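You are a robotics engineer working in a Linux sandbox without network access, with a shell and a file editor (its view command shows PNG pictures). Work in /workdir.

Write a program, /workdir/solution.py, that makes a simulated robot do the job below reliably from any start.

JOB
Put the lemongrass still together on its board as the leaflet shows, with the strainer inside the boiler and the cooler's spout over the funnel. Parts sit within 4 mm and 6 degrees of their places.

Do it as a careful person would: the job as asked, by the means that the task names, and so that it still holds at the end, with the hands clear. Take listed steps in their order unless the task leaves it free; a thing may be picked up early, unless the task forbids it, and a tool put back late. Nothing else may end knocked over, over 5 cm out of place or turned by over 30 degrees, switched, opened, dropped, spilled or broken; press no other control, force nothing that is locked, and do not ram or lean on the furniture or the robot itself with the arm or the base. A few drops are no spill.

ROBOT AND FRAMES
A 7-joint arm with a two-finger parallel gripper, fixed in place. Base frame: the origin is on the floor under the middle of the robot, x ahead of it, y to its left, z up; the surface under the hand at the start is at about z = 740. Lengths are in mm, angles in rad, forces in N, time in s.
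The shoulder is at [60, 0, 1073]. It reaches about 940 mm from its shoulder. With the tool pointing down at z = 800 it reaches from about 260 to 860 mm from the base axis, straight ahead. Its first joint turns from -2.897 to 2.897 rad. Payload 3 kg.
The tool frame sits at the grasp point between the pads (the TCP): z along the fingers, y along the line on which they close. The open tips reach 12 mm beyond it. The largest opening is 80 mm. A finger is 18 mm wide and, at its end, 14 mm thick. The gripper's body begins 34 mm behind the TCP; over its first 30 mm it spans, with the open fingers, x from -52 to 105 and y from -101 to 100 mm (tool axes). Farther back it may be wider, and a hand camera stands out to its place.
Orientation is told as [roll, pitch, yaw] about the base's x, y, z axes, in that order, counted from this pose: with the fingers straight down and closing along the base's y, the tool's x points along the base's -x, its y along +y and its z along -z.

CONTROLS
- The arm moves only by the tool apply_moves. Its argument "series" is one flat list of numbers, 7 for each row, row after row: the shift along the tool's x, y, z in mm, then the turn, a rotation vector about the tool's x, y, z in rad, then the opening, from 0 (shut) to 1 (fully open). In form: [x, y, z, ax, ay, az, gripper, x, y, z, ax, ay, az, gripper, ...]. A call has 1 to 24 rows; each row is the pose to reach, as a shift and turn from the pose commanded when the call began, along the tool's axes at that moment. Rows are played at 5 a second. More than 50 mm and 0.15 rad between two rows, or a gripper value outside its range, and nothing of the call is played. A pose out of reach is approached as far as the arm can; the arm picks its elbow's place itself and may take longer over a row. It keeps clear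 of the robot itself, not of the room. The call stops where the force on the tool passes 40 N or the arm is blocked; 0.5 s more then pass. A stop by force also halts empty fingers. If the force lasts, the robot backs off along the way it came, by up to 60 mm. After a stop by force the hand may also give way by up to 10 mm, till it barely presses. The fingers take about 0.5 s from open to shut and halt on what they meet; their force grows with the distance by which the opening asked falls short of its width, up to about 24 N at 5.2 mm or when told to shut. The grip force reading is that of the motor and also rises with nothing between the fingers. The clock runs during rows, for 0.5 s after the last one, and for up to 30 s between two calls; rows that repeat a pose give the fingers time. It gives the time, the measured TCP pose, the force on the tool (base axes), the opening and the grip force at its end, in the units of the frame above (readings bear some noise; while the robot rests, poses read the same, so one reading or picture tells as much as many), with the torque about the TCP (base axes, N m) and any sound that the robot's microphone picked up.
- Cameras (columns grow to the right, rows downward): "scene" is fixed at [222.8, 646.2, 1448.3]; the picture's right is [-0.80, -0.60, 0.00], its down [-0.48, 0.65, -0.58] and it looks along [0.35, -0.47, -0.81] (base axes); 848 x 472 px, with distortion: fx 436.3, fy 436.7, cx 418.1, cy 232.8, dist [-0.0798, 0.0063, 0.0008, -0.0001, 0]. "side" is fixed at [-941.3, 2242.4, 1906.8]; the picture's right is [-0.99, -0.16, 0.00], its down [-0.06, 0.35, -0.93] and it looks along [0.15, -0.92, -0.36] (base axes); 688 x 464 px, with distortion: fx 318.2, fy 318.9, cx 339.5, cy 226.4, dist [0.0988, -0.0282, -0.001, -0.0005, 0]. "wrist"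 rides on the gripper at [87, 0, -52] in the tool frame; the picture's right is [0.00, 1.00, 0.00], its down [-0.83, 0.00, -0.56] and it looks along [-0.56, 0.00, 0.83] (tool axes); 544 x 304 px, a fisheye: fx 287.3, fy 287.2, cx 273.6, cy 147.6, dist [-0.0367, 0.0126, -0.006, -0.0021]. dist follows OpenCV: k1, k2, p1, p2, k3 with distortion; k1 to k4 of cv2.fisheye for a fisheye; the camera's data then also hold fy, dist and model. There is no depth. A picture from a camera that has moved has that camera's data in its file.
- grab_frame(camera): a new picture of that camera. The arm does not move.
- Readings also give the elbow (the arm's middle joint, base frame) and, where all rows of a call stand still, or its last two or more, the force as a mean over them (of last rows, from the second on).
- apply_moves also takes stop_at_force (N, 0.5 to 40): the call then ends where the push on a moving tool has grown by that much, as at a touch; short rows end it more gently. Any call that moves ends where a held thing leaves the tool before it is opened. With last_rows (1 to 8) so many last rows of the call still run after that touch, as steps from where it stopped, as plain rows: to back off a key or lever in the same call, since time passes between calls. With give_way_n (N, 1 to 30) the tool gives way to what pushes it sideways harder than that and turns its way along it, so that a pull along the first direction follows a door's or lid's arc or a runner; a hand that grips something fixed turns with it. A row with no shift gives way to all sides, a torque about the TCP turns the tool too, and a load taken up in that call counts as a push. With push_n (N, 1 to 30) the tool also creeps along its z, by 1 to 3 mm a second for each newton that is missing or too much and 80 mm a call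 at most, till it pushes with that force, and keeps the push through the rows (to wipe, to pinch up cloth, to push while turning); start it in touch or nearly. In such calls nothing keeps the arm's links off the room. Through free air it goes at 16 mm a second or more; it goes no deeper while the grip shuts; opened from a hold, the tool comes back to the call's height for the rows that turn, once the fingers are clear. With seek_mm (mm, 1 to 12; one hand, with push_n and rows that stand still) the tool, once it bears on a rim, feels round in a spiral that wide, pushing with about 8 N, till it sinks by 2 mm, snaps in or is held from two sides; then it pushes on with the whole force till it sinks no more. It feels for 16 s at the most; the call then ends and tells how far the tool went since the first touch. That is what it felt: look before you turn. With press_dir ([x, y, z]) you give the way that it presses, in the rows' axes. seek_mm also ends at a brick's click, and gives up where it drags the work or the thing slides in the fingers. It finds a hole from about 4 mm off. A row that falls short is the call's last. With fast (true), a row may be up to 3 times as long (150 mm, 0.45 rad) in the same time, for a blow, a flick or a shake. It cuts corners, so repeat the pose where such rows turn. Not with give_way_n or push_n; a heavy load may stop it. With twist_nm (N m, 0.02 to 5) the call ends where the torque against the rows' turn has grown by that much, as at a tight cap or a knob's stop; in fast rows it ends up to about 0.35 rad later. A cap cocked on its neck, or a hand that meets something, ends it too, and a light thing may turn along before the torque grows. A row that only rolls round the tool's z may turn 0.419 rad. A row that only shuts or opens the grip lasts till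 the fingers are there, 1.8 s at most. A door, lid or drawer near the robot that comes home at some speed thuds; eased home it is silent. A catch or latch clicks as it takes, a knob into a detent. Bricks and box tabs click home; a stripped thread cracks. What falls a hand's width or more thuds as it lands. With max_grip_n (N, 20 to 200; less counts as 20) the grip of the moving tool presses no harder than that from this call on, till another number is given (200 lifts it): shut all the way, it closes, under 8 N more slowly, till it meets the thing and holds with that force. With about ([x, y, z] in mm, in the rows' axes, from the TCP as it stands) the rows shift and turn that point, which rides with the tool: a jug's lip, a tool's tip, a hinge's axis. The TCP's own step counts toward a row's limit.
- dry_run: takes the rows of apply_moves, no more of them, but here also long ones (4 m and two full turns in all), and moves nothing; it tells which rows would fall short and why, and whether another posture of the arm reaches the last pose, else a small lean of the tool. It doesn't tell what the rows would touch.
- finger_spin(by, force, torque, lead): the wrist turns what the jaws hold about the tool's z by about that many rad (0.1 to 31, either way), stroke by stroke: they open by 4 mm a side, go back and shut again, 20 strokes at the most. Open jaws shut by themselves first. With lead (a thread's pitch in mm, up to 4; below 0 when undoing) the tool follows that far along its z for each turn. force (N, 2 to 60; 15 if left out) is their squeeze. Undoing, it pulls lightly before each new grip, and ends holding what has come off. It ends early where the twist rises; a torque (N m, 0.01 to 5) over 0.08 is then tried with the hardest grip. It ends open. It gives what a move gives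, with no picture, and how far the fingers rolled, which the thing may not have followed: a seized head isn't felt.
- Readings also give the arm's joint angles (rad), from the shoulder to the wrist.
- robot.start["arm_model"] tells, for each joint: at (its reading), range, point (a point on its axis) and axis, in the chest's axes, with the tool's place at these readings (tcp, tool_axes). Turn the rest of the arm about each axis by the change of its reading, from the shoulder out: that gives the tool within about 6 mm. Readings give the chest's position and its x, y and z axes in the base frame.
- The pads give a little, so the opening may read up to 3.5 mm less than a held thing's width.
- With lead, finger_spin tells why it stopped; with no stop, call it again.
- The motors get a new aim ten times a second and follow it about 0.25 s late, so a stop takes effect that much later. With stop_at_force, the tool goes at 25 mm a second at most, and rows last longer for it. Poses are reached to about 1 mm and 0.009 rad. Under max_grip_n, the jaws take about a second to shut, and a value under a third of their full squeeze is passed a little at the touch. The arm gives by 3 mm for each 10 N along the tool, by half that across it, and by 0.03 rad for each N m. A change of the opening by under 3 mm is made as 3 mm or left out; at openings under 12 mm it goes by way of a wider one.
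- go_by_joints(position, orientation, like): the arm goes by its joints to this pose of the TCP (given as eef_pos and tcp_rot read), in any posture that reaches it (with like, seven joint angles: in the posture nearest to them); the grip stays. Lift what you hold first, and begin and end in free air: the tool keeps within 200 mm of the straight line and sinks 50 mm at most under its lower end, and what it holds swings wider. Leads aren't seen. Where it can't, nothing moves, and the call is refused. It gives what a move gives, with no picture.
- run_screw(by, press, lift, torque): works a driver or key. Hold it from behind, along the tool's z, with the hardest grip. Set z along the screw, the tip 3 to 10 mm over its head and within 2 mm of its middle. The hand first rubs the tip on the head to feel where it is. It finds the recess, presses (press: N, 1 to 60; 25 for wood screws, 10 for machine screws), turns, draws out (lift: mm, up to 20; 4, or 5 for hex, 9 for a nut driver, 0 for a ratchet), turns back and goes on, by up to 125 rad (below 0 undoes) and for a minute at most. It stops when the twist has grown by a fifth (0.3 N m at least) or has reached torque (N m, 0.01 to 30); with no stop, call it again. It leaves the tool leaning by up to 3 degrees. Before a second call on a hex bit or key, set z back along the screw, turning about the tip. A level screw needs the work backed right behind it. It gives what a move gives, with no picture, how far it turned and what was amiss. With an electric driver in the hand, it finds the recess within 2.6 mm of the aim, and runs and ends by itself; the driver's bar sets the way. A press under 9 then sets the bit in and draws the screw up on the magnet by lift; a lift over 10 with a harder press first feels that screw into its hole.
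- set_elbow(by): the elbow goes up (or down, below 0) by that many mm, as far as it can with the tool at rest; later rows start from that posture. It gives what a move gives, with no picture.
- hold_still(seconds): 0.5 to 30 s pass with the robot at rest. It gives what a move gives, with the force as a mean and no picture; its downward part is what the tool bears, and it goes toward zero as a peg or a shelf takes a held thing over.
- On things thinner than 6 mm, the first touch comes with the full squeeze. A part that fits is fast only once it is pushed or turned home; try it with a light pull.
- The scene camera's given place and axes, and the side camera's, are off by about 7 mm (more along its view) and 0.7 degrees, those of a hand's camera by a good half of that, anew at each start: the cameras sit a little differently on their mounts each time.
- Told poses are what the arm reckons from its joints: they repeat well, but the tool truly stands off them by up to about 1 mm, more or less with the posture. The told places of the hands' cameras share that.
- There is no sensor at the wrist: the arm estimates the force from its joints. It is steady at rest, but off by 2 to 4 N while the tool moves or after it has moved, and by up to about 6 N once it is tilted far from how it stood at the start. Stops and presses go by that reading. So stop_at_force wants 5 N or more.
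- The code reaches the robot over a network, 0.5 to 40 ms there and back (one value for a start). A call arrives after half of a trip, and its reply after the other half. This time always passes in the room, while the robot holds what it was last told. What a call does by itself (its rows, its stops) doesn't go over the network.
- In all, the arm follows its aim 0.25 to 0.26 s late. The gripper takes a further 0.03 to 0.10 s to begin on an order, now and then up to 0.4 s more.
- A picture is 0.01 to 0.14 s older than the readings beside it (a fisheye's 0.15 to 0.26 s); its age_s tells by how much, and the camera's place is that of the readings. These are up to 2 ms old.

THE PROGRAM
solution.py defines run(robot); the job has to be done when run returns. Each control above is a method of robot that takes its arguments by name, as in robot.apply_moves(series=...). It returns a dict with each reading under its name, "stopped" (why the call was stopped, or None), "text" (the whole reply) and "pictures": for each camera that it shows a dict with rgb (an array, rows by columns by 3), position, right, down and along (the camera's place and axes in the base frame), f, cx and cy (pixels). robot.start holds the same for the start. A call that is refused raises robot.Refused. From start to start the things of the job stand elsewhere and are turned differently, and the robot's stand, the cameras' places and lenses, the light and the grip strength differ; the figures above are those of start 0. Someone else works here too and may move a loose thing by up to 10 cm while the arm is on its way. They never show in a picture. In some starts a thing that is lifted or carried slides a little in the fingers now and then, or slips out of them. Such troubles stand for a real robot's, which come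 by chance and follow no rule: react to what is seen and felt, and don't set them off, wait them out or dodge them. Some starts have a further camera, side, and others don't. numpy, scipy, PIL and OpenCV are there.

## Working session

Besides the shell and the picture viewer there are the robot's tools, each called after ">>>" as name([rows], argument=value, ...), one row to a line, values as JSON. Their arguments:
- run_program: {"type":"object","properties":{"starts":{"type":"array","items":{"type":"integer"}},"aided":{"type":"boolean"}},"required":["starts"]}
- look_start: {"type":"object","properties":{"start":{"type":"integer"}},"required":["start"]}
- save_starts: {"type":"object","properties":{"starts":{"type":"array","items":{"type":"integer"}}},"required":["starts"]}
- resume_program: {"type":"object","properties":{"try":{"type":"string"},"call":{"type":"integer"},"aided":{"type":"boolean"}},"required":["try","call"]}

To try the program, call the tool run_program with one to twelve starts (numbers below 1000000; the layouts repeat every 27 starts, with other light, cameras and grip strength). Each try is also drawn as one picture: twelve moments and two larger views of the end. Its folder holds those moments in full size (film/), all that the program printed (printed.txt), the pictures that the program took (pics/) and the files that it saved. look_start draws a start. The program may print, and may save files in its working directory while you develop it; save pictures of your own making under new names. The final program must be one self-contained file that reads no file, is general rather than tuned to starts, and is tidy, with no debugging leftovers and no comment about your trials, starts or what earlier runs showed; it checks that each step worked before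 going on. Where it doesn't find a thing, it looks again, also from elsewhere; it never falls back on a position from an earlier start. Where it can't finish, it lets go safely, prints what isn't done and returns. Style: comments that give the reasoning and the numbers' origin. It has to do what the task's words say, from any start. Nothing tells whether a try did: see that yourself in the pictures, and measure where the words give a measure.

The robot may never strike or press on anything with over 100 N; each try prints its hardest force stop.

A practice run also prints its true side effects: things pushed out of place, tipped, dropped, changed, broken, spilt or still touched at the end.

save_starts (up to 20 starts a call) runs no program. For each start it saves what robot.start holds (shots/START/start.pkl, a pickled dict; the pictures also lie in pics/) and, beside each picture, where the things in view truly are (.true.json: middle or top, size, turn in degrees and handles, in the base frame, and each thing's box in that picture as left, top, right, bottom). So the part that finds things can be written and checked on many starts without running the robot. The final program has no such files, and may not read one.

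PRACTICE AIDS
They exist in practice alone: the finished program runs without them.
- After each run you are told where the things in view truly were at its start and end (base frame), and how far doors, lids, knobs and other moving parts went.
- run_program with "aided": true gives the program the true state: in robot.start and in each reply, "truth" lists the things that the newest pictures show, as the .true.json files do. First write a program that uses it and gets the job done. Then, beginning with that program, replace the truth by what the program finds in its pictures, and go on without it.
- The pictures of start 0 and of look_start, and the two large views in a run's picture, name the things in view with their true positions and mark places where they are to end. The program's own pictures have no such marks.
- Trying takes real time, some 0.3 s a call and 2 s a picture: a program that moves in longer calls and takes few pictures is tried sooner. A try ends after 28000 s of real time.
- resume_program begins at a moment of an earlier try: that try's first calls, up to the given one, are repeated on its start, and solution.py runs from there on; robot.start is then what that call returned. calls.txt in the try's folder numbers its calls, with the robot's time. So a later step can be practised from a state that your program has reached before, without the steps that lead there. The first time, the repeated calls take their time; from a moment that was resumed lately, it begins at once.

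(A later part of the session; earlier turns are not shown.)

```bash
cd /workdir; cat src/80_job.py
```

```text
# ----------------------------------------------------------------------------
# The job.
# ----------------------------------------------------------------------------

HARD = 8.0       # a grip that costs more is worth an extra move to avoid
SEATED = 2.5     # mm; the height at which a part bears is known to about 1 mm
# Where to try next when a part lands on a rim: the narrowest clearances are about 1.5 mm a side.
RETRIES = [(0, 0), (0, 0)] + [(r * np.cos(a), r * np.sin(a)) for r in (1.8, 3.5) for a in np.radians([0, 180, 60, 240, 120, 300])]


class Job(Scene):
    def __init__(self, robot):
        super().__init__(robot)
        self.moves = collections.Counter()  # how often each part was taken
        self.failed = []                    # tool poses at which something went wrong
        self.grip = self.origin = None      # how the held part was taken, and its pose then
        self.trail = []                     # the tool's poses on its way since

    def approach(self, name, grip):
        """Bring the open fingers round a part, looking twice on the way; False if it isn't there."""
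        for back, span in (STANDOFF * 3 / 4, 8), (STANDOFF / 4, 4):
            view = self.look()
            if not self.locate(name, [view], span):
                return False
            self.notice([view])
            if self.lost:
                return False
            self.follow([straight(self.arm.tool, backed(self.at[name] @ grip.tool, back))])
        tool = self.at[name] @ grip.tool
        return self.arm.creep_to(tool, 4, 10) or apart(self.arm.tool, tool)[0] < 2.5

    def take(self, name, grip):
        arm, standoff = self.arm, backed(grip.place @ grip.tool, STANDOFF)
        self.at[name] = grip.place
        self.travel(standoff, grip.opening)
        if self.approach(name, grip):
            arm.set_fingers(0)
        if arm.opening or not grip.width - 5 < arm.width < grip.width + 2:
            if not self.lost:
                self.failed.append(grip.place @ grip.tool)
                self.lose(name)
            arm.set_fingers(grip.opening)
            arm.slide_to(standoff, stride=10)
            raise Trouble(f"the {name} could not be taken: things are not where they were")
        # The fingers have drawn the part to their middle.
        band = min((frame for frame, width, _ in PARTS[name].holds if width == grip.width),
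                   key=lambda frame: apart(self.at[name] @ frame, arm.tool)[0])
        aside = carry(inverse(arm.tool) @ self.at[name], band[:3, 3])[1]
        self.origin = shifted(self.at.pop(name), -aside * arm.tool[:3, 1])
        self.portrait = Portrait(self.look(), SHAPES[name], self.origin)
        self.held, self.grip, self.in_hand = name, grip, inverse(arm.tool) @ self.origin
        self.done.discard(name)
        self.faint.discard(name)
        self.moves[name] += 1
        self.trail = [shifted(arm.tool, UP * LIFT)]
        self.follow([straight(arm.tool, self.trail[0])])
        self.check_hand(self.look())

    def bring(self, goals, rise):
        """Carry the held part to above the goal that suits its grip best; returns that goal and a picture."""
        for _ in range(3):
            grip = inverse(self.in_hand)
            cost = strain(goals, grip, self.grip.opening, rise, self.obstacles(), self.failed)
            if not np.isfinite(cost.min()):
                raise Trouble(f"the {self.held} cannot be put down as it is held")
            goal = goals[np.argmin(cost + 0.4 * apart(goals @ grip, self.arm.tool)[1])]
            legs = self.way_to(shifted(goal, UP * rise) @ grip)
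            self.trail += [tool for leg in legs for tool in leg]
            # An empty board may have been pushed aside meanwhile, so the first part goes ready for a touch.
            self.follow(legs, **({} if self.done else {"stop_at_force": 12}))
            view = self.look()
            self.check_hand(view)
            if misfit(self.held, self.arm.tool @ self.in_hand, goal)[1] < 0.08:
                return goal, view
        raise Trouble(f"the {self.held} keeps swinging in the fingers")

    def dropped(self):
        return "left the tool" in (self.arm.stopped or "") or self.arm.width < max(self.grip.width - 7, 1)

    def lower(self, goal):
        """Lower the held part towards a goal until it bears; returns how far above the goal that was."""
        arm, tool = self.arm, goal @ inverse(self.in_hand)
        self.follow([straight(arm.tool, shifted(tool, UP * max(arm.tool[2, 3] - tool[2, 3], 6)))])
        if arm.creep_to(shifted(tool, UP * 5), 2.5, 6):
            arm.creep_to(shifted(tool, -UP * 12), 1, 6)
        if self.dropped():
            raise Trouble(f"the {self.held} left the fingers")
        if arm.tool[2, 3] - tool[2, 3] > SEATED:  # it may only have slid in the fingers
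            self.check_hand(self.look())
        return (arm.tool @ self.in_hand)[2, 3] - goal[2, 3]

    def release(self, place):
        name, self.held = self.held, None
        self.at[name] = place
        self.arm.set_fingers(self.grip.opening)
        self.follow([straight(self.arm.tool, backed(self.arm.tool, STANDOFF / 4))])
        self.follow([straight(self.arm.tool, backed(self.arm.tool, STANDOFF * 3 / 4))])
        if not self.locate(name, [self.look()], 4, GONE) or apart(self.at[name], place)[0] > 3:
            self.lose(name)
            raise Trouble(f"the {name} did not stay where it was put")

    def put_in(self):
        name, rise = self.held, PARTS[self.held].rise
        goal, view = self.bring(spun(name, seat_of(name, self.at)), rise)
        for count, offset in enumerate(RETRIES):
            if count < 2:
                if count:
                    view = self.look()
                for support in supports(name):
                    if not self.locate(support, [view], 5) and support == "board" and not self.done:
                        raise Trouble("the board is not where it was")
            seat = seat_of(name, self.at)
            goal = pose(seat[:3, 3] + (*offset, 0), (goal if is_round(name) else seat)[:3, :3])
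            self.short = self.lower(goal)
            if self.short < -SEATED - 1:
                break  # it went past its seat, so it is not held as it was thought to be
            if self.short < min(PARTS[name].rim / 2, 10):  # a deep seat leaves room for a slide that was not seen
                self.release(goal)
                return self.done.add(name)
            self.follow([straight(self.arm.tool, shifted(self.arm.tool, UP * 8))])
        raise Trouble(f"the {name} does not go in")

    def put_down(self, goals):
        goal, _ = self.bring(goals, ROOM)
        if self.lower(goal) > 2 * SEATED:
            raise Trouble(f"something is in the way under the {self.held}")
        self.release(goal)

    def put_back(self):
        """Return the held part to where it came from, by the way that has just proved clear."""
        self.failed += [self.arm.tool, self.origin @ inverse(self.in_hand)]
        distances, angles = apart(np.array(self.trail), self.arm.tool)
        self.trail = self.trail[:np.argmin(distances + 100 * angles) + 1]
        self.follow([np.array([self.arm.tool, *self.trail[::-1]])])
        self.check_hand(self.look())
        level = carry(self.origin, SHAPES[self.held].skin)[:, 2].min()
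        place = resting(self.held, self.trail[0] @ self.in_hand, level)
        self.lower(place)
        self.release(place)

    def finished_still(self):
        at = dict(self.at)
        for name in PARTS:
            at[name] = at[name] if name in self.done else seat_of(name, at)
        return at

    def spare_places(self, name, attitudes):
        """Poses for a part on free spots of the table that are in easy reach, also once the still stands."""
        lines = [np.arange(-h, h, 25) for h in self.half]
        spots = carry(self.table, np.stack(np.meshgrid(*lines, [0]), -1).reshape(-1, 3))
        taken = [(other, place) for at in (self.at, self.finished_still()) for other, place in at.items()
                 if other != name]
        skins = np.vstack([carry(place, SHAPES[other].skin[::6])[:, :2] for other, place in taken])
        free = np.array([np.linalg.norm(skins - spot[:2], axis=1).min() for spot in spots]) - SHAPES[name].radius
        cost = (abs(np.linalg.norm(spots[:, :2], axis=1) - 560) / 100 + np.linalg.norm(spots - self.at[name][:3, 3], axis=1) / 300
                + 8 * np.exp(-free / 50) + 8 * np.exp(-self.inland(spots) / 50))
        chosen = []
        for spot in spots[np.argsort(cost)]:
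            if len(chosen) < 3 and all(np.linalg.norm(spot - other) > 90 for other in chosen):
                chosen.append(spot)
        places = pose(np.array(chosen))[:, None] @ SPINS
        places = places[:, :, None] @ pose(axes=attitudes) @ pose(-SHAPES[name].middle)
        return resting(name, places.reshape(-1, 4, 4), TABLE)

    def plan_aside(self, name, attitudes=np.eye(3)[None], spare=9.0):
        goals = self.spare_places(name, attitudes)
        return best_grip(name, self.at[name], goals, self.obstacles(name), self.failed, spare), goals

    def set_aside(self, name, grip, goals):
        if grip is NO_GRIP:
            raise Trouble(f"the {name} cannot be reached")
        self.take(name, grip)
        self.put_down(goals)

    def cost_in_turn(self, name):
        """What a part will cost once those before it are in the still."""
        still, order = self.finished_still(), list(PARTS)
        at = {**self.at, **{other: still[other] for other in order[:order.index(name)]}}
        things = [(SHAPES[other], at[other]) for other in at if other != name] + self.bounds()
        return best_grip(name, at[name], spun(name, still[name]), things).cost

    def fetch_early(self, todo):
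        """Bring forward a part that the growing still would put out of reach; True if one was moved."""
        for name in todo[1:]:
            if self.moves[name] or lean(self.at[name]) > 0.1:
                continue
            later = self.cost_in_turn(name)
            if later > HARD:
                grip, goals = self.plan_aside(name)
                if grip.cost < later - 2:
                    self.set_aside(name, grip, goals)
                    return True
        return False

    def detours(self, name):
        """Attitudes in which a part may be put down on the way, and what remains to be done from there."""
        tilt = lean(self.at[name])
        yield np.eye(3)[None], 3 if tilt > 0.1 else 1 + 2 * self.moves[name]
        if tilt > 0.1:  # it may be easier to stand it up on a free spot
            yield about(1, np.array([tilt, -tilt])) if is_round(name) else self.at[name][None, :3, :3], 7 + self.moves[name]
        if tilt > 2:  # the hand cannot turn it over in one go
            yield about(1, np.radians([90, -90])), 7

    def install(self, name):
        """Put a part in, or take a step towards that: stand it up, or clear the way to it."""
        if not is_round(name) or lean(self.at[name]) > 0.01:
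            self.study(name)
        goals = spun(name, seat_of(name, self.at))
        for spare in (9.0, 4.0):
            grip = best_grip(name, self.at[name], goals, self.obstacles(name), self.failed, spare)
            cost, places = grip.cost, None
            for attitudes, rest in self.detours(name) if cost > HARD else ():
                aside, spots = self.plan_aside(name, attitudes, spare)
                if aside.cost + rest < cost:
                    grip, cost, places = aside, aside.cost + rest, spots
            if grip is not NO_GRIP:
                self.take(name, grip)
                return self.put_in() if places is None else self.put_down(places)
        loose = [other for other in PARTS if other not in self.done and other != name]
        for other in sorted(loose, key=lambda other: apart(self.at[other], self.at[name])[0])[:3]:
            grip, places = self.plan_aside(other)
            if grip is not NO_GRIP and apart(self.at[other], self.at[name])[0] < 220:
                return self.set_aside(other, grip, places)
        raise Trouble(f"the {name} cannot be reached")

    def seated(self, name):
        """Whether a part is in its place; a fit to a few pictures is good to about 1.5 mm and 2 degrees."""
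        if not all(other in self.at and (other in self.done or other == "board") for other in supports(name)):
            return False
        distance, angle = misfit(name, self.at[name], seat_of(name, self.at))
        return distance < 3.8 and angle < np.radians(5.5)

    def inspect(self):
        """Look at the still from all round; what is not in its place no longer counts as done."""
        top = max(self.at[name][2, 3] for name in self.done | {"board"})
        views = self.look_around(np.append(self.at["board"][:2, 3], (top + TABLE) / 2 + 20), 290, 5, list(self.at))
        before = self.at["board"]
        if not self.locate("board", views, 12):
            self.lose("board")
            return views
        for name in self.done:
            self.at[name] = self.at["board"] @ inverse(before) @ self.at[name]
        sound = set()  # what carries a part that is unmoved is in its place too, however little of it shows
        for name in reversed(PARTS):
            if name in self.done and (name in sound or self.examine(name, views)):
                sound.update((name, *supports(name)))
        for name in PARTS:
            if name in self.done - sound and not self.seated(name):
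                self.done.discard(name)
        return views

    def recover(self):
        """After trouble: free the hand, find what has gone, and see whether the still has suffered."""
        if self.held and self.dropped():
            self.lost[self.held], self.held = self.arm.tool @ self.in_hand, None
        elif self.held:
            self.put_back()
        views = self.overview(0)
        self.notice(views)
        if self.done and "board" in self.at:
            views += self.inspect()
        while self.lost:
            name = min(self.lost, key=SEARCH_ORDER.index)
            last, fits = self.lost[name], name in PARTS and all(other in self.at for other in supports(name))
            self.seek(name, views, [last, seat_of(name, self.at)] if fits else [last])
            if name == "board" and self.done:
                for part in self.done:
                    self.at[part] = self.at["board"] @ inverse(last) @ self.at[part]
                self.inspect()
        for name in PARTS:  # it may have fallen into its place
            if name not in self.done and self.seated(name):
                self.done.add(name)

    def uppermost(self, name):
        """The last of the parts that keep a part from going in or out, or None."""
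        top = None
        while name in UNDER:
            name = UNDER[name]
            if apart(self.at[name], seat_of(name, self.at))[0] < 25:
                top = name
        return top

    def build(self):
        troubled = False
        for _ in range(40):
            try:
                if troubled:
                    self.recover()
                if len(self.done) == len(PARTS):
                    self.inspect()
                todo, troubled = [name for name in PARTS if name not in self.done], bool(self.lost)
                if not todo:
                    return
                if troubled:
                    continue
                if top := self.uppermost(todo[0]):
                    self.set_aside(top, *self.plan_aside(top))
                elif not self.fetch_early(todo):
                    self.install(todo[0])
            except Trouble as trouble:
                self.note(trouble)
                troubled = True
```

```bash
cd /workdir; cat src/70_scene.py src/50_arm.py
```

```text
# ----------------------------------------------------------------------------
# What is where: looking, and moving about among things.
# ----------------------------------------------------------------------------

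# Shares of an outline that lie on edges.  A thing in its place gives 0.45 to 0.85, another thing
# about 0.25, and the bare table under 0.1.
GONE, SEEN, SURE = 0.14, 0.3, 0.42
BETTER = 0.1  # by this much a new pose has to fit better than the known one to be believed
TALLEST = 120.0  # nothing but the leaflet and the still stands higher above the table
# The large things first, so that a small shape is not fitted into one of them.
SEARCH_ORDER = ("board", "leaflet", "block", "boiler", "dome", "stand", "cooler", "strainer", "lamp", "bottle",
                "funnel", "thermometer", "pipe")


class Trouble(Exception):
    """A step did not work as planned."""


class Scene:
    def __init__(self, robot):
        self.robot, self.arm = robot, Arm(robot)
        self.mount = np.eye(4)
        self.at = {}       # poses of the things that are found and not in the hand
        self.lost = {}     # where those were last that have to be sought
        self.done = set()  # the parts that are in their places
        self.faint = set()  # things that seemed gone and were not: they show poorly where they are
        self.held = self.in_hand = self.portrait = None
        self.blue = self.table = self.half = None

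    def others(self, *without):
        return {name: place for name, place in self.at.items() if name not in without}

    def things(self, *without):
        return [(SHAPES[name], place) for name, place in self.others(*without).items()]

    def bounds(self):
        """The table's top, raised over all that is not found yet, and the wall behind it."""
        unknown = len(self.at) + bool(self.held) < len(SHAPES)
        found = [(Beyond, pose((0, 0, TABLE + TALLEST * unknown)))]
        if self.table is not None:
            found.append((Beyond, self.table @ pose((0, self.half[1], 0), about(0, np.pi / 2))))
        return found

    def obstacles(self, *without):
        return self.things(*without) + self.bounds()

    def inland(self, points):
        """How far points are from the table's edge."""
        return (self.half - abs(carry(inverse(self.table), points)[..., :2])).min(-1)

    def look(self):
        picture = self.robot.grab_frame(camera="wrist")["pictures"]["wrist"]
        load = [(SHAPES[self.held], self.arm.tool @ self.in_hand)] if self.held else []
        return View(picture, self.arm.tool, self.arm.width, self.mount, load)

    def riders(self):
        """The fingers and what they hold, as balls in the tool's frame."""
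        if not self.held:
            return finger_balls(max(self.arm.opening, self.arm.width))
        skin = carry(self.in_hand, SHAPES[self.held].skin[::3])
        return np.vstack([finger_balls(self.arm.width), np.column_stack([skin, np.zeros(len(skin))])])

    def risk(self, path):
        """What a fall of the held part would cost: more from high up, and far more near the table's edge."""
        middles = (path @ self.in_hand @ pose(SHAPES[self.held].middle))[:, :3, 3]
        return (middles[:, 2] - TABLE) / 30 + 20 * np.exp(-self.inland(middles).clip(-40) / 40)

    def way_to(self, tool):
        legs = route(self.arm.tool, tool, self.riders(), self.obstacles(), self.risk if self.held else None)
        if legs is None:
            raise Trouble("there is no clear way for the arm")
        return legs

    def follow(self, legs, **options):
        for leg in legs:
            if not self.arm.follow(leg, stride=20 if self.held else 28, **options):
                raise Trouble(f"the arm stopped short ({self.arm.stopped or 'out of reach'})")

    def stand_back(self):
        """Go to free air, above even the leaflet."""
        x, y, _ = self.arm.tool[:3, 3] - SHOULDER
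        self.follow(self.way_to(outward(np.arctan2(y, x), 400, TABLE + 380)))

    def travel(self, tool, opening=80.0):
        """Go somewhere with the empty hand; wide open, the fingers are farthest out of the picture."""
        if self.arm.wound_up() or riding_gaps(self.arm.tool[None], finger_balls(opening), self.obstacles())[0] < 10:
            self.stand_back()
        if self.arm.wound_up():
            self.arm.unwind()
        self.arm.opening = opening
        self.follow(self.way_to(tool))

    def viewpoints(self, target, distance, subject):
        """Tool poses with room, from which the camera looks at a point unhindered."""
        pitch, yaw = (a.ravel() for a in np.meshgrid(np.radians([0, 15, -15, 30]), np.radians(np.arange(0, 360, 20))))
        axes = tool_axes(0 * pitch, pitch, yaw)
        tools = pose(target - axes @ (distance * CAMERA_ALONG + CAMERA_AT), axes)
        things, eyes = self.obstacles(), (tools @ pose(CAMERA_AT))[:, :3, 3]
        sight = gaps(np.linspace(target + 30 * unit(eyes - target), eyes, 30, axis=1), 0.0, self.things(*subject))
        room = np.minimum(arm_gaps(tools, things), riding_gaps(tools, finger_balls(80), things))
        return tools[(posture(tools).spare > 0.1) & (room > ROOM + 5) & (sight > 3)]

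    def look_around(self, target, distance, count, subject=()):
        """Pictures of a point from places as far apart as can be."""
        for farther in (1, 1.25, 1.6, 2):
            tools = self.viewpoints(target, distance * farther, subject)
            if len(tools) >= 3 * count:
                break
        if not len(tools):
            raise Trouble("there is no place to look from")
        chosen = [np.argmin(apart(tools, self.arm.tool)[1])]
        while len(chosen) < min(count, len(tools)):
            chosen.append(np.argmax(np.min([np.minimum(apart(tools, tools[k])[1], 1.6) for k in chosen], axis=0)
                                    - 0.05 * apart(tools, tools[chosen[0]])[1]))
        views = []
        for tool in sorted(tools[chosen], key=lambda tool: -posture(tool[None]).roll[0]):
            self.travel(tool)
            views.append(self.look())
        return views

    def sweep(self, bearings, radius, height, pitch):
        """Pictures from high up along an arc round the shoulder."""
        views = []
        for bearing in bearings:
            self.travel(outward(bearing, radius, height, pitch))
            views.append(self.look())
        return views

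    def overview(self, turn):
        """Pictures of the whole table, from other places at each turn."""
        corners = carry(self.table, np.array([[1, -0.4, 0], [-1, -0.4, 0]]) * np.append(self.half, 0)) - SHOULDER
        bearings = np.linspace(*np.arctan2(corners[:, 1], corners[:, 0]), 5 + turn % 2)
        return self.sweep(bearings, (640, 500, 570)[turn % 3], TABLE + 350, (0.3, 0.2, 0.0)[turn % 3])

    def search_table(self, views, names, tumbled=False):
        space = Space(views, self.blue, self.table, self.half, TALLEST)
        for name in names:
            if name not in self.at:
                score, place = find(name, space, self.at, tumbled and name in PARTS)
                if score > (SURE if name in PARTS else SEEN):
                    self.at[name] = settled(name, place, self.at)

    def calibrate(self, views):
        names = [name for name in self.at if name != "leaflet"]
        sightings = [[SHAPES[name], self.at[name], views, self.things(name), [5, 5, 0.3, 0, 0, 0.05 * (not is_round(name))]]
                     for name in names]
        calibrate(sightings, self.mount)
        self.at.update((name, sighting[1]) for name, sighting in zip(names, sightings))

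    def survey(self):
        """Find the table, then the board, which also shows how the camera sits, then all else."""
        self.arm.slide_to(pose((*self.arm.tool[:2, 3], TABLE + 390), self.arm.tool[:3, :3]))
        views = self.sweep(np.radians(np.arange(85, -66, -30)), 370, TABLE + 390, 0.2)
        self.blue = table_tints(views)
        self.table, self.half = find_table(views, self.blue)
        calibrated = False
        for turn in range(3):
            views += self.overview(turn)
            self.table, self.half = find_table(views, self.blue)
            self.search_table(views, ("board", "leaflet"))
            if "board" not in self.at or "leaflet" not in self.at:
                continue
            if not calibrated:
                views += self.look_around(carry(self.at["board"], (0, 0, 40)), 290, 4, ["board"])
                self.calibrate(views)
                self.calibrate(views)
                calibrated = True
            self.search_table(views, SEARCH_ORDER, tumbled=turn == 2)
            if len(self.at) < len(SHAPES) and "block" in self.at:  # small parts hardly stand out against its wood
                views += self.look_around(carry(self.at["block"], (0, 0, 20)), 280, 3, ["block"])
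                self.search_table(views, SEARCH_ORDER)
            if len(self.at) == len(SHAPES):
                return self.calibrate(views)
        raise Trouble("not found: " + ", ".join(name for name in SHAPES if name not in self.at))

    def locate(self, name, views, span=8.0, least=SEEN):
        """Update where a thing rests; False if it is not near where it was."""
        shape, others, place = SHAPES[name], self.things(name), self.at[name]
        freedom = [1, 1, 0, 0, 0, 0 if is_round(name) and lean(place) < 0.01 else 0.02]
        moved, better = fit(shape, slide(shape, place, views, span, span / 8, others)[0], views, freedom, others)
        place, score = fit(shape, place, views, freedom, others)
        if better > max(score + BETTER, SEEN):
            place, score = moved, better
        self.score = score
        if score > SEEN:
            self.at[name] = place
        return score > (GONE if name in self.faint else least)

    def score_in_place(self, name, views):
        """How well a thing fits where it is known to be; NaN if too little of it is in view."""
        place, others = self.at[name], self.things(name)
        views = clearest(views, name, place, others, least=0.6)
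        return fit(SHAPES[name], place, views, [1, 1, 0, 0, 0, 0], others, reaches=(2, 1.5))[1] if views else np.nan

    def notice(self, views):
        """Count the loose things as lost that the views should show and don't."""
        for name in sorted(set(self.at) - self.done - self.faint - {"leaflet", "block"}):
            if self.score_in_place(name, views) < GONE:
                self.lose(name)

    def examine(self, name, views):
        """True if a part of the still is seen unmoved; else update its pose, or count it as lost."""
        score = self.score = self.score_in_place(name, views)
        better, moved = confirm(name, self.at[name], views, self.others(name), True)
        if better > max(score + 1.5 * BETTER, SURE):
            self.at[name] = moved
            return False
        if score < GONE and name not in self.faint:
            self.lose(name)
        return score > SEEN

    def study(self, name):
        """Look at a part from several sides and fit all of its pose, also which way round it is."""
        views = self.look_around(carry(self.at[name], SHAPES[name].middle), 210, 4, [name])
        turns = SPINS[:1] if is_round(name) else SPINS[::12 if name == "pipe" else 1]
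        score, place = max((confirm(name, guess, views, self.others(name), True) for guess in self.at[name] @ turns),
                           key=lambda entry: entry[0])
        self.score = score
        if score < SEEN:
            self.lose(name)
            raise Trouble(f"the {name} is not where it was")
        self.at[name] = settled(name, place, self.at)

    def lose(self, name):
        self.lost[name] = self.at.pop(name)
        self.done.discard(name)

    def seek(self, name, views, guesses):
        """Find a thing that was moved or has fallen: the whole table's views name a spot, a close look decides."""
        shape, tried, best = SHAPES[name], [], (0.0, None)
        for turn in range(1, 7):
            space = Space(views, self.blue, self.table, self.half, TALLEST)
            _, place = find(name, space, self.at, name in PARTS, guesses, tried)
            if place is not None:
                tried.append(carry(place, shape.middle))
                close = self.look_around(tried[-1], 180 + 0.7 * shape.radius, 4)
                spot = pose((*tried[-1][:2], TABLE), self.table[:3, :3])
                space = Space(close, self.blue, spot, np.full(2, 60 + shape.radius), TALLEST)
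                best = max(best, find(name, space, self.at, name in PARTS, [place]), key=lambda entry: entry[0])
                views = views + close
            self.score = best[0]
            if best[0] > (SURE if turn < 3 else SEEN):
                self.at[name] = settled(name, best[1], self.at)
                unmoved = np.all(np.less(misfit(name, best[1], self.lost.pop(name)), (4, 0.15)))
                return (self.faint.add if unmoved else self.faint.discard)(name)
            views = views + self.overview(turn)
        raise Trouble(f"the {name} is nowhere to be seen")

    def check_hand(self, view):
        """Update how the held part sits: it can slide down between the pads, or swing about them."""
        tool, view.load = view.tool, []
        down = unit(tool[2, 1] * tool[:3, 1] - UP)
        axes = np.column_stack([down, tool[:3, 1], np.cross(down, tool[:3, 1])])

        def fitted(guess):
            return fit(self.portrait, guess, [view], [1, 0.3, 0.5, 0.01, 0.02, 0.01], axes=axes, reaches=(2, 1.5))

        place, score = fitted(tool @ self.in_hand)
        best = max(score + BETTER, SEEN)
        # A swing ends, at the latest, with the part's middle under the pads.
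        sink, _, aside = (carry(place, self.portrait.middle) - tool[:3, 3]) @ axes
        for swing in np.linspace(0, np.arctan2(aside, sink) * (abs(aside) > 12), 30):
            guess = shifted(tool @ pose(axes=about(1, swing)) @ self.in_hand, 6 * down)
            moved, score = fitted(slide(self.portrait, guess, [view], 8, 0.25, axes=axes.T[:1])[0])
            if score - BETTER * (swing != 0) > best:
                place, best = moved, score
            if best > SURE or abs(aside) <= 12:
                break
        self.score = best
        if best > SURE:
            self.in_hand = inverse(tool) @ place
        view.load = [(SHAPES[self.held], tool @ self.in_hand)]

# ----------------------------------------------------------------------------
# The arm: where it reaches, what room it needs, and moving it.
# ----------------------------------------------------------------------------

# From robot.start["arm_model"]: the links' lengths, and the wrist's place behind and beside the TCP.
SHOULDER = np.array([60.0, 0.0, 1073.0])
UPPER_ARM, FOREARM, WRIST_BACK, WRIST_ASIDE = 326.6, 392.8, 207.0, 88.0
FOREARM_KINK = 0.21                   # between the forearm's own axis and the line from elbow to wrist
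HANGING = np.diag([-1.0, 1.0, -1.0])  # the tool's axes at zero roll, pitch and yaw
CAMERA_AT, CAMERA_ALONG = np.array([87.0, 0, -52]), unit(np.array([-0.56, 0, 0.83]))  # in the tool's frame

Posture = collections.namedtuple("Posture", "elbow wrist left roll spare")


def tool_axes(roll, pitch, yaw):
    return about(2, yaw) @ about(1, pitch) @ about(0, roll) @ HANGING


def tool_angles(tool):
    return Rotation.from_matrix(tool[:3, :3] @ HANGING).as_euler("xyz")


def posture(tools):
    """Roughly how the arm stands for a stack of tool poses; spare is below 0 where it should not go."""
    along = tools[:, :3, 2]
    flange = tools[:, :3, 3] - SHOULDER - WRIST_BACK * along
    aside = unit(flange - dot(flange, along)[:, None] * along)
    wrist = flange - WRIST_ASIDE * aside
    span, way = np.linalg.norm(wrist, axis=1), unit(wrist)
    # The arm's plane settles between the upright one and the one that holds the tool's axis.
    left = unit(np.cross(aside, along) + unit(np.cross(UP, way)))
    corner = np.arccos(np.clip((span ** 2 + FOREARM ** 2 - UPPER_ARM ** 2) / (2 * span * FOREARM), -1, 1))
    elbow = wrist + FOREARM * (np.sin(corner)[:, None] * np.cross(way, left) - np.cos(corner)[:, None] * way)
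    bend = np.arctan2(dot(way, aside), dot(way, along)) - corner - FOREARM_KINK
    roll = wrap(np.arctan2(dot(aside, tools[:, :3, 1]), -dot(aside, tools[:, :3, 0])) + np.pi / 4) - np.pi / 4
    # The true limits are a span of 212 to 719 mm, a bend from -0.58 and a roll of -3.65 to 2.08.
    spare = np.min([(712 - span) / 80, (span - 235) / 120, bend, roll + 3.45, 1.88 - roll], axis=0)
    return Posture(SHOULDER + elbow, SHOULDER + wrist, left, roll, spare)


def straight(start, end, count=40):
    share = np.linspace(0, 1, count)[:, None]
    spin = Rotation.from_matrix(end[:3, :3] @ start[:3, :3].T).as_rotvec()
    return pose(start[:3, 3] + share * (end - start)[:3, 3], turn(share * spin) @ start[:3, :3])


def swung(start, end, count=60):
    """A way round the shoulder on which the last joint turns evenly, so that it stays in range."""
    ends = []
    for tool, last_joint in zip((start, end), posture(np.array([start, end])).roll):
        x, y, z = tool[:3, 3] - WRIST_BACK * tool[:3, 2] - SHOULDER
        roll, pitch, yaw = tool_angles(tool)
        guess = np.arctan2(y, x) - last_joint
        ends.append([np.arctan2(y, x), np.hypot(x, y), z, roll, pitch, guess + wrap(yaw - guess)])
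    bearing, radius, height, *angles = np.linspace(*ends, count).T
    axes = tool_axes(*angles)
    flange = SHOULDER + np.stack([radius * np.cos(bearing), radius * np.sin(bearing), height], 1)
    return pose(flange + WRIST_BACK * axes[:, :, 2], axes)


def outward(bearing, radius, height, pitch=0.0):
    """A tool pose that faces away from the shoulder."""
    return pose((SHOULDER[0] + radius * np.cos(bearing), radius * np.sin(bearing), height), tool_axes(0, pitch, bearing))


def balls(low, high, radius):
    """Balls (x, y, z, radius) that fill a box."""
    lines = [np.linspace(a + radius, b - radius, int(np.ceil((b - a - 2 * radius) / (1.3 * radius))) + 1)
             if b - a > 2 * radius else [(a + b) / 2] for a, b in zip(low, high)]
    return np.stack(np.meshgrid(*lines, [radius]), -1).reshape(-1, 4)


# The hand in the tool's frame, measured from pictures of it.
HAND_BALLS = np.vstack([
    balls((-22, -102, -52), (22, 102, -34), 9),     # the body's face
    balls((-28, -102, -85), (28, 102, -50), 17),
    balls((-32, -104, -125), (32, 104, -70), 27),
    balls((-56, -18, -86), (-28, 18, -45), 10),     # the box on its back
    balls((78, -18, -88), (115, 18, -49), 10),      # the camera
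    balls((30, -14, -104), (90, 14, -68), 14),      # and its stalk
    balls((-70, -70, -160), (70, 70, -112), 24),    # the flange
    balls((-50, -50, -300), (50, 50, -130), 50)])


def finger_balls(opening):
    sections = np.vstack([np.linspace(a, b, count, endpoint=False)
                          for a, b, count in zip(FINGER, FINGER[1:], (4, 1, 2))] + [FINGER[-1]])
    return np.array([(x * half, side * (opening / 2 + y), z, 0) for z, half, inner, outer in sections
                     for x in (-1, 0, 1) for y in np.linspace(inner, outer, 4 if z > 10 else 2) for side in (-1, 1)])


def gaps(centres, radii, things):
    """For each row of balls, the least distance to things (shape, pose), as far as it is under 40 mm."""
    least = np.full(centres.shape[:-1], 40.0)
    radii = np.broadcast_to(radii, least.shape)
    middles = centres.mean(-2)
    spread = (np.linalg.norm(centres - middles[..., None, :], axis=-1) + radii).max(-1, initial=0)
    for shape, place in things:
        middle = carry(place, shape.middle)
        near = np.zeros(least.shape, bool)
        rows = np.linalg.norm(middles - middle, axis=-1) < spread + shape.radius + 40
        near[rows] = ((centres[rows] - middle) ** 2).sum(-1) < (shape.radius + radii[rows] + 40) ** 2
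        if near.any():
            least[near] = np.minimum(least[near], shape.distance(carry(inverse(place), centres[near])) - radii[near])
    return least.min(-1)


def riding_gaps(tools, riders, things):
    """Gaps of balls that ride with each of a stack of poses."""
    return gaps(riders[:, :3] @ tools[:, :3, :3].transpose(0, 2, 1) + tools[:, None, :3, 3], riders[:, 3], things)


def arm_gaps(tools, things):
    """Gaps of the hand's body, the wrist and the forearm, whose flank runs along its left."""
    arm = posture(tools)
    forearm = np.linspace(arm.elbow, arm.wrist, 8, axis=1)
    flank = forearm[:, 4:] + 70 * arm.left[:, None]
    return np.minimum(riding_gaps(tools, HAND_BALLS, things), gaps(np.hstack([forearm, flank]), 62.0, things))


class Arm:
    """Plays paths of tool poses, and keeps the newest readings."""

    def __init__(self, robot):
        self.robot, self.opening = robot, 80.0
        self.read(robot.start)

    def read(self, reply):
        self.tool = pose(reply["eef_pos"], tool_axes(*reply["tcp_rot"]))
        self.width, self.joints = reply["width"], np.array(reply["joint angles"])
        self.force, self.stopped = np.array(reply["contact_force"]), reply["stopped"]

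    def play(self, tools, **options):
        """One call.  Its rows count from the measured pose, which also makes up for a steady sag."""
        steps = inverse(self.tool) @ tools
        rows = np.column_stack([steps[:, :3, 3], Rotation.from_matrix(steps[:, :3, :3]).as_rotvec(),
                                np.full(len(steps), self.opening / 80)])
        self.read(self.robot.apply_moves(series=rows.ravel().tolist(), **options))
        off, turned = apart(self.tool, tools[-1])
        return not self.stopped and off < 4 and turned < 0.04

    def follow(self, path, stride=28.0, **options):
        """Go along a path, easing in and out so that nothing held is jerked; True if it got there."""
        lengths, angles = apart(path[1:], path[:-1])
        progress = np.append(0, np.cumsum(np.maximum(lengths / stride, angles / 0.08) + 1e-6))
        calls = int(progress[-1] // 21) + 1
        share = np.linspace(0, 1, int(progress[-1] / calls) + 3)[1:]
        eased = np.append(share * share * (3 - 2 * share), 1.0)  # the last row twice, to settle
        for call in range(calls):
            marks = np.minimum((call + eased) / calls * progress[-1], progress[-1])
            places = np.stack([np.interp(marks, progress, line) for line in path[:, :3, 3].T], 1)
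            axes = Slerp(progress, Rotation.from_matrix(path[:, :3, :3]))(marks).as_matrix()
            rows = pose(places, axes)
            if not self.play(rows, **options) and not self.catch_up(rows[-1]):
                return False
        return True

    def catch_up(self, tool):
        """Close the small gap that a changing sag can leave at the end of a call."""
        distance, angle = apart(self.tool, tool)
        return not self.stopped and distance < 15 and angle < 0.12 and self.play(straight(self.tool, tool, 4)[[1, 2, 3, 3]])

    def slide_to(self, tool, **options):
        return self.follow(straight(self.tool, tool), **options)

    def creep_to(self, tool, stride, force):
        """Go slowly and stop at a touch; True if there was none."""
        while True:
            rows = int(apart(self.tool, tool)[0] / stride) + 1
            if not self.play(straight(self.tool, tool, rows + 1)[1:25], stop_at_force=force):
                return False
            if rows <= 24:
                return True

    def set_fingers(self, opening):
        self.opening = float(np.clip(opening, 0, 80))
        self.play(np.array([self.tool] * 3))

    def wound_up(self):
        """With the upper arm near upright, joints 1 and 3 turn against each other until one runs out."""
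        return abs(self.joints[2]) > 0.5

    def unwind(self):
        """Bring joint 3 back to its middle; the hand has to be in free air."""
        x, y, _ = self.tool[:3, 3] - WRIST_BACK * self.tool[:3, 2] - SHOULDER
        like = np.array([np.arctan2(y, x), self.joints[1], 0, self.joints[3], 0, *self.joints[5:]])
        self.read(self.robot.go_by_joints(position=self.tool[:3, 3].tolist(),
                                          orientation=tool_angles(self.tool).tolist(), like=like.tolist()))
```

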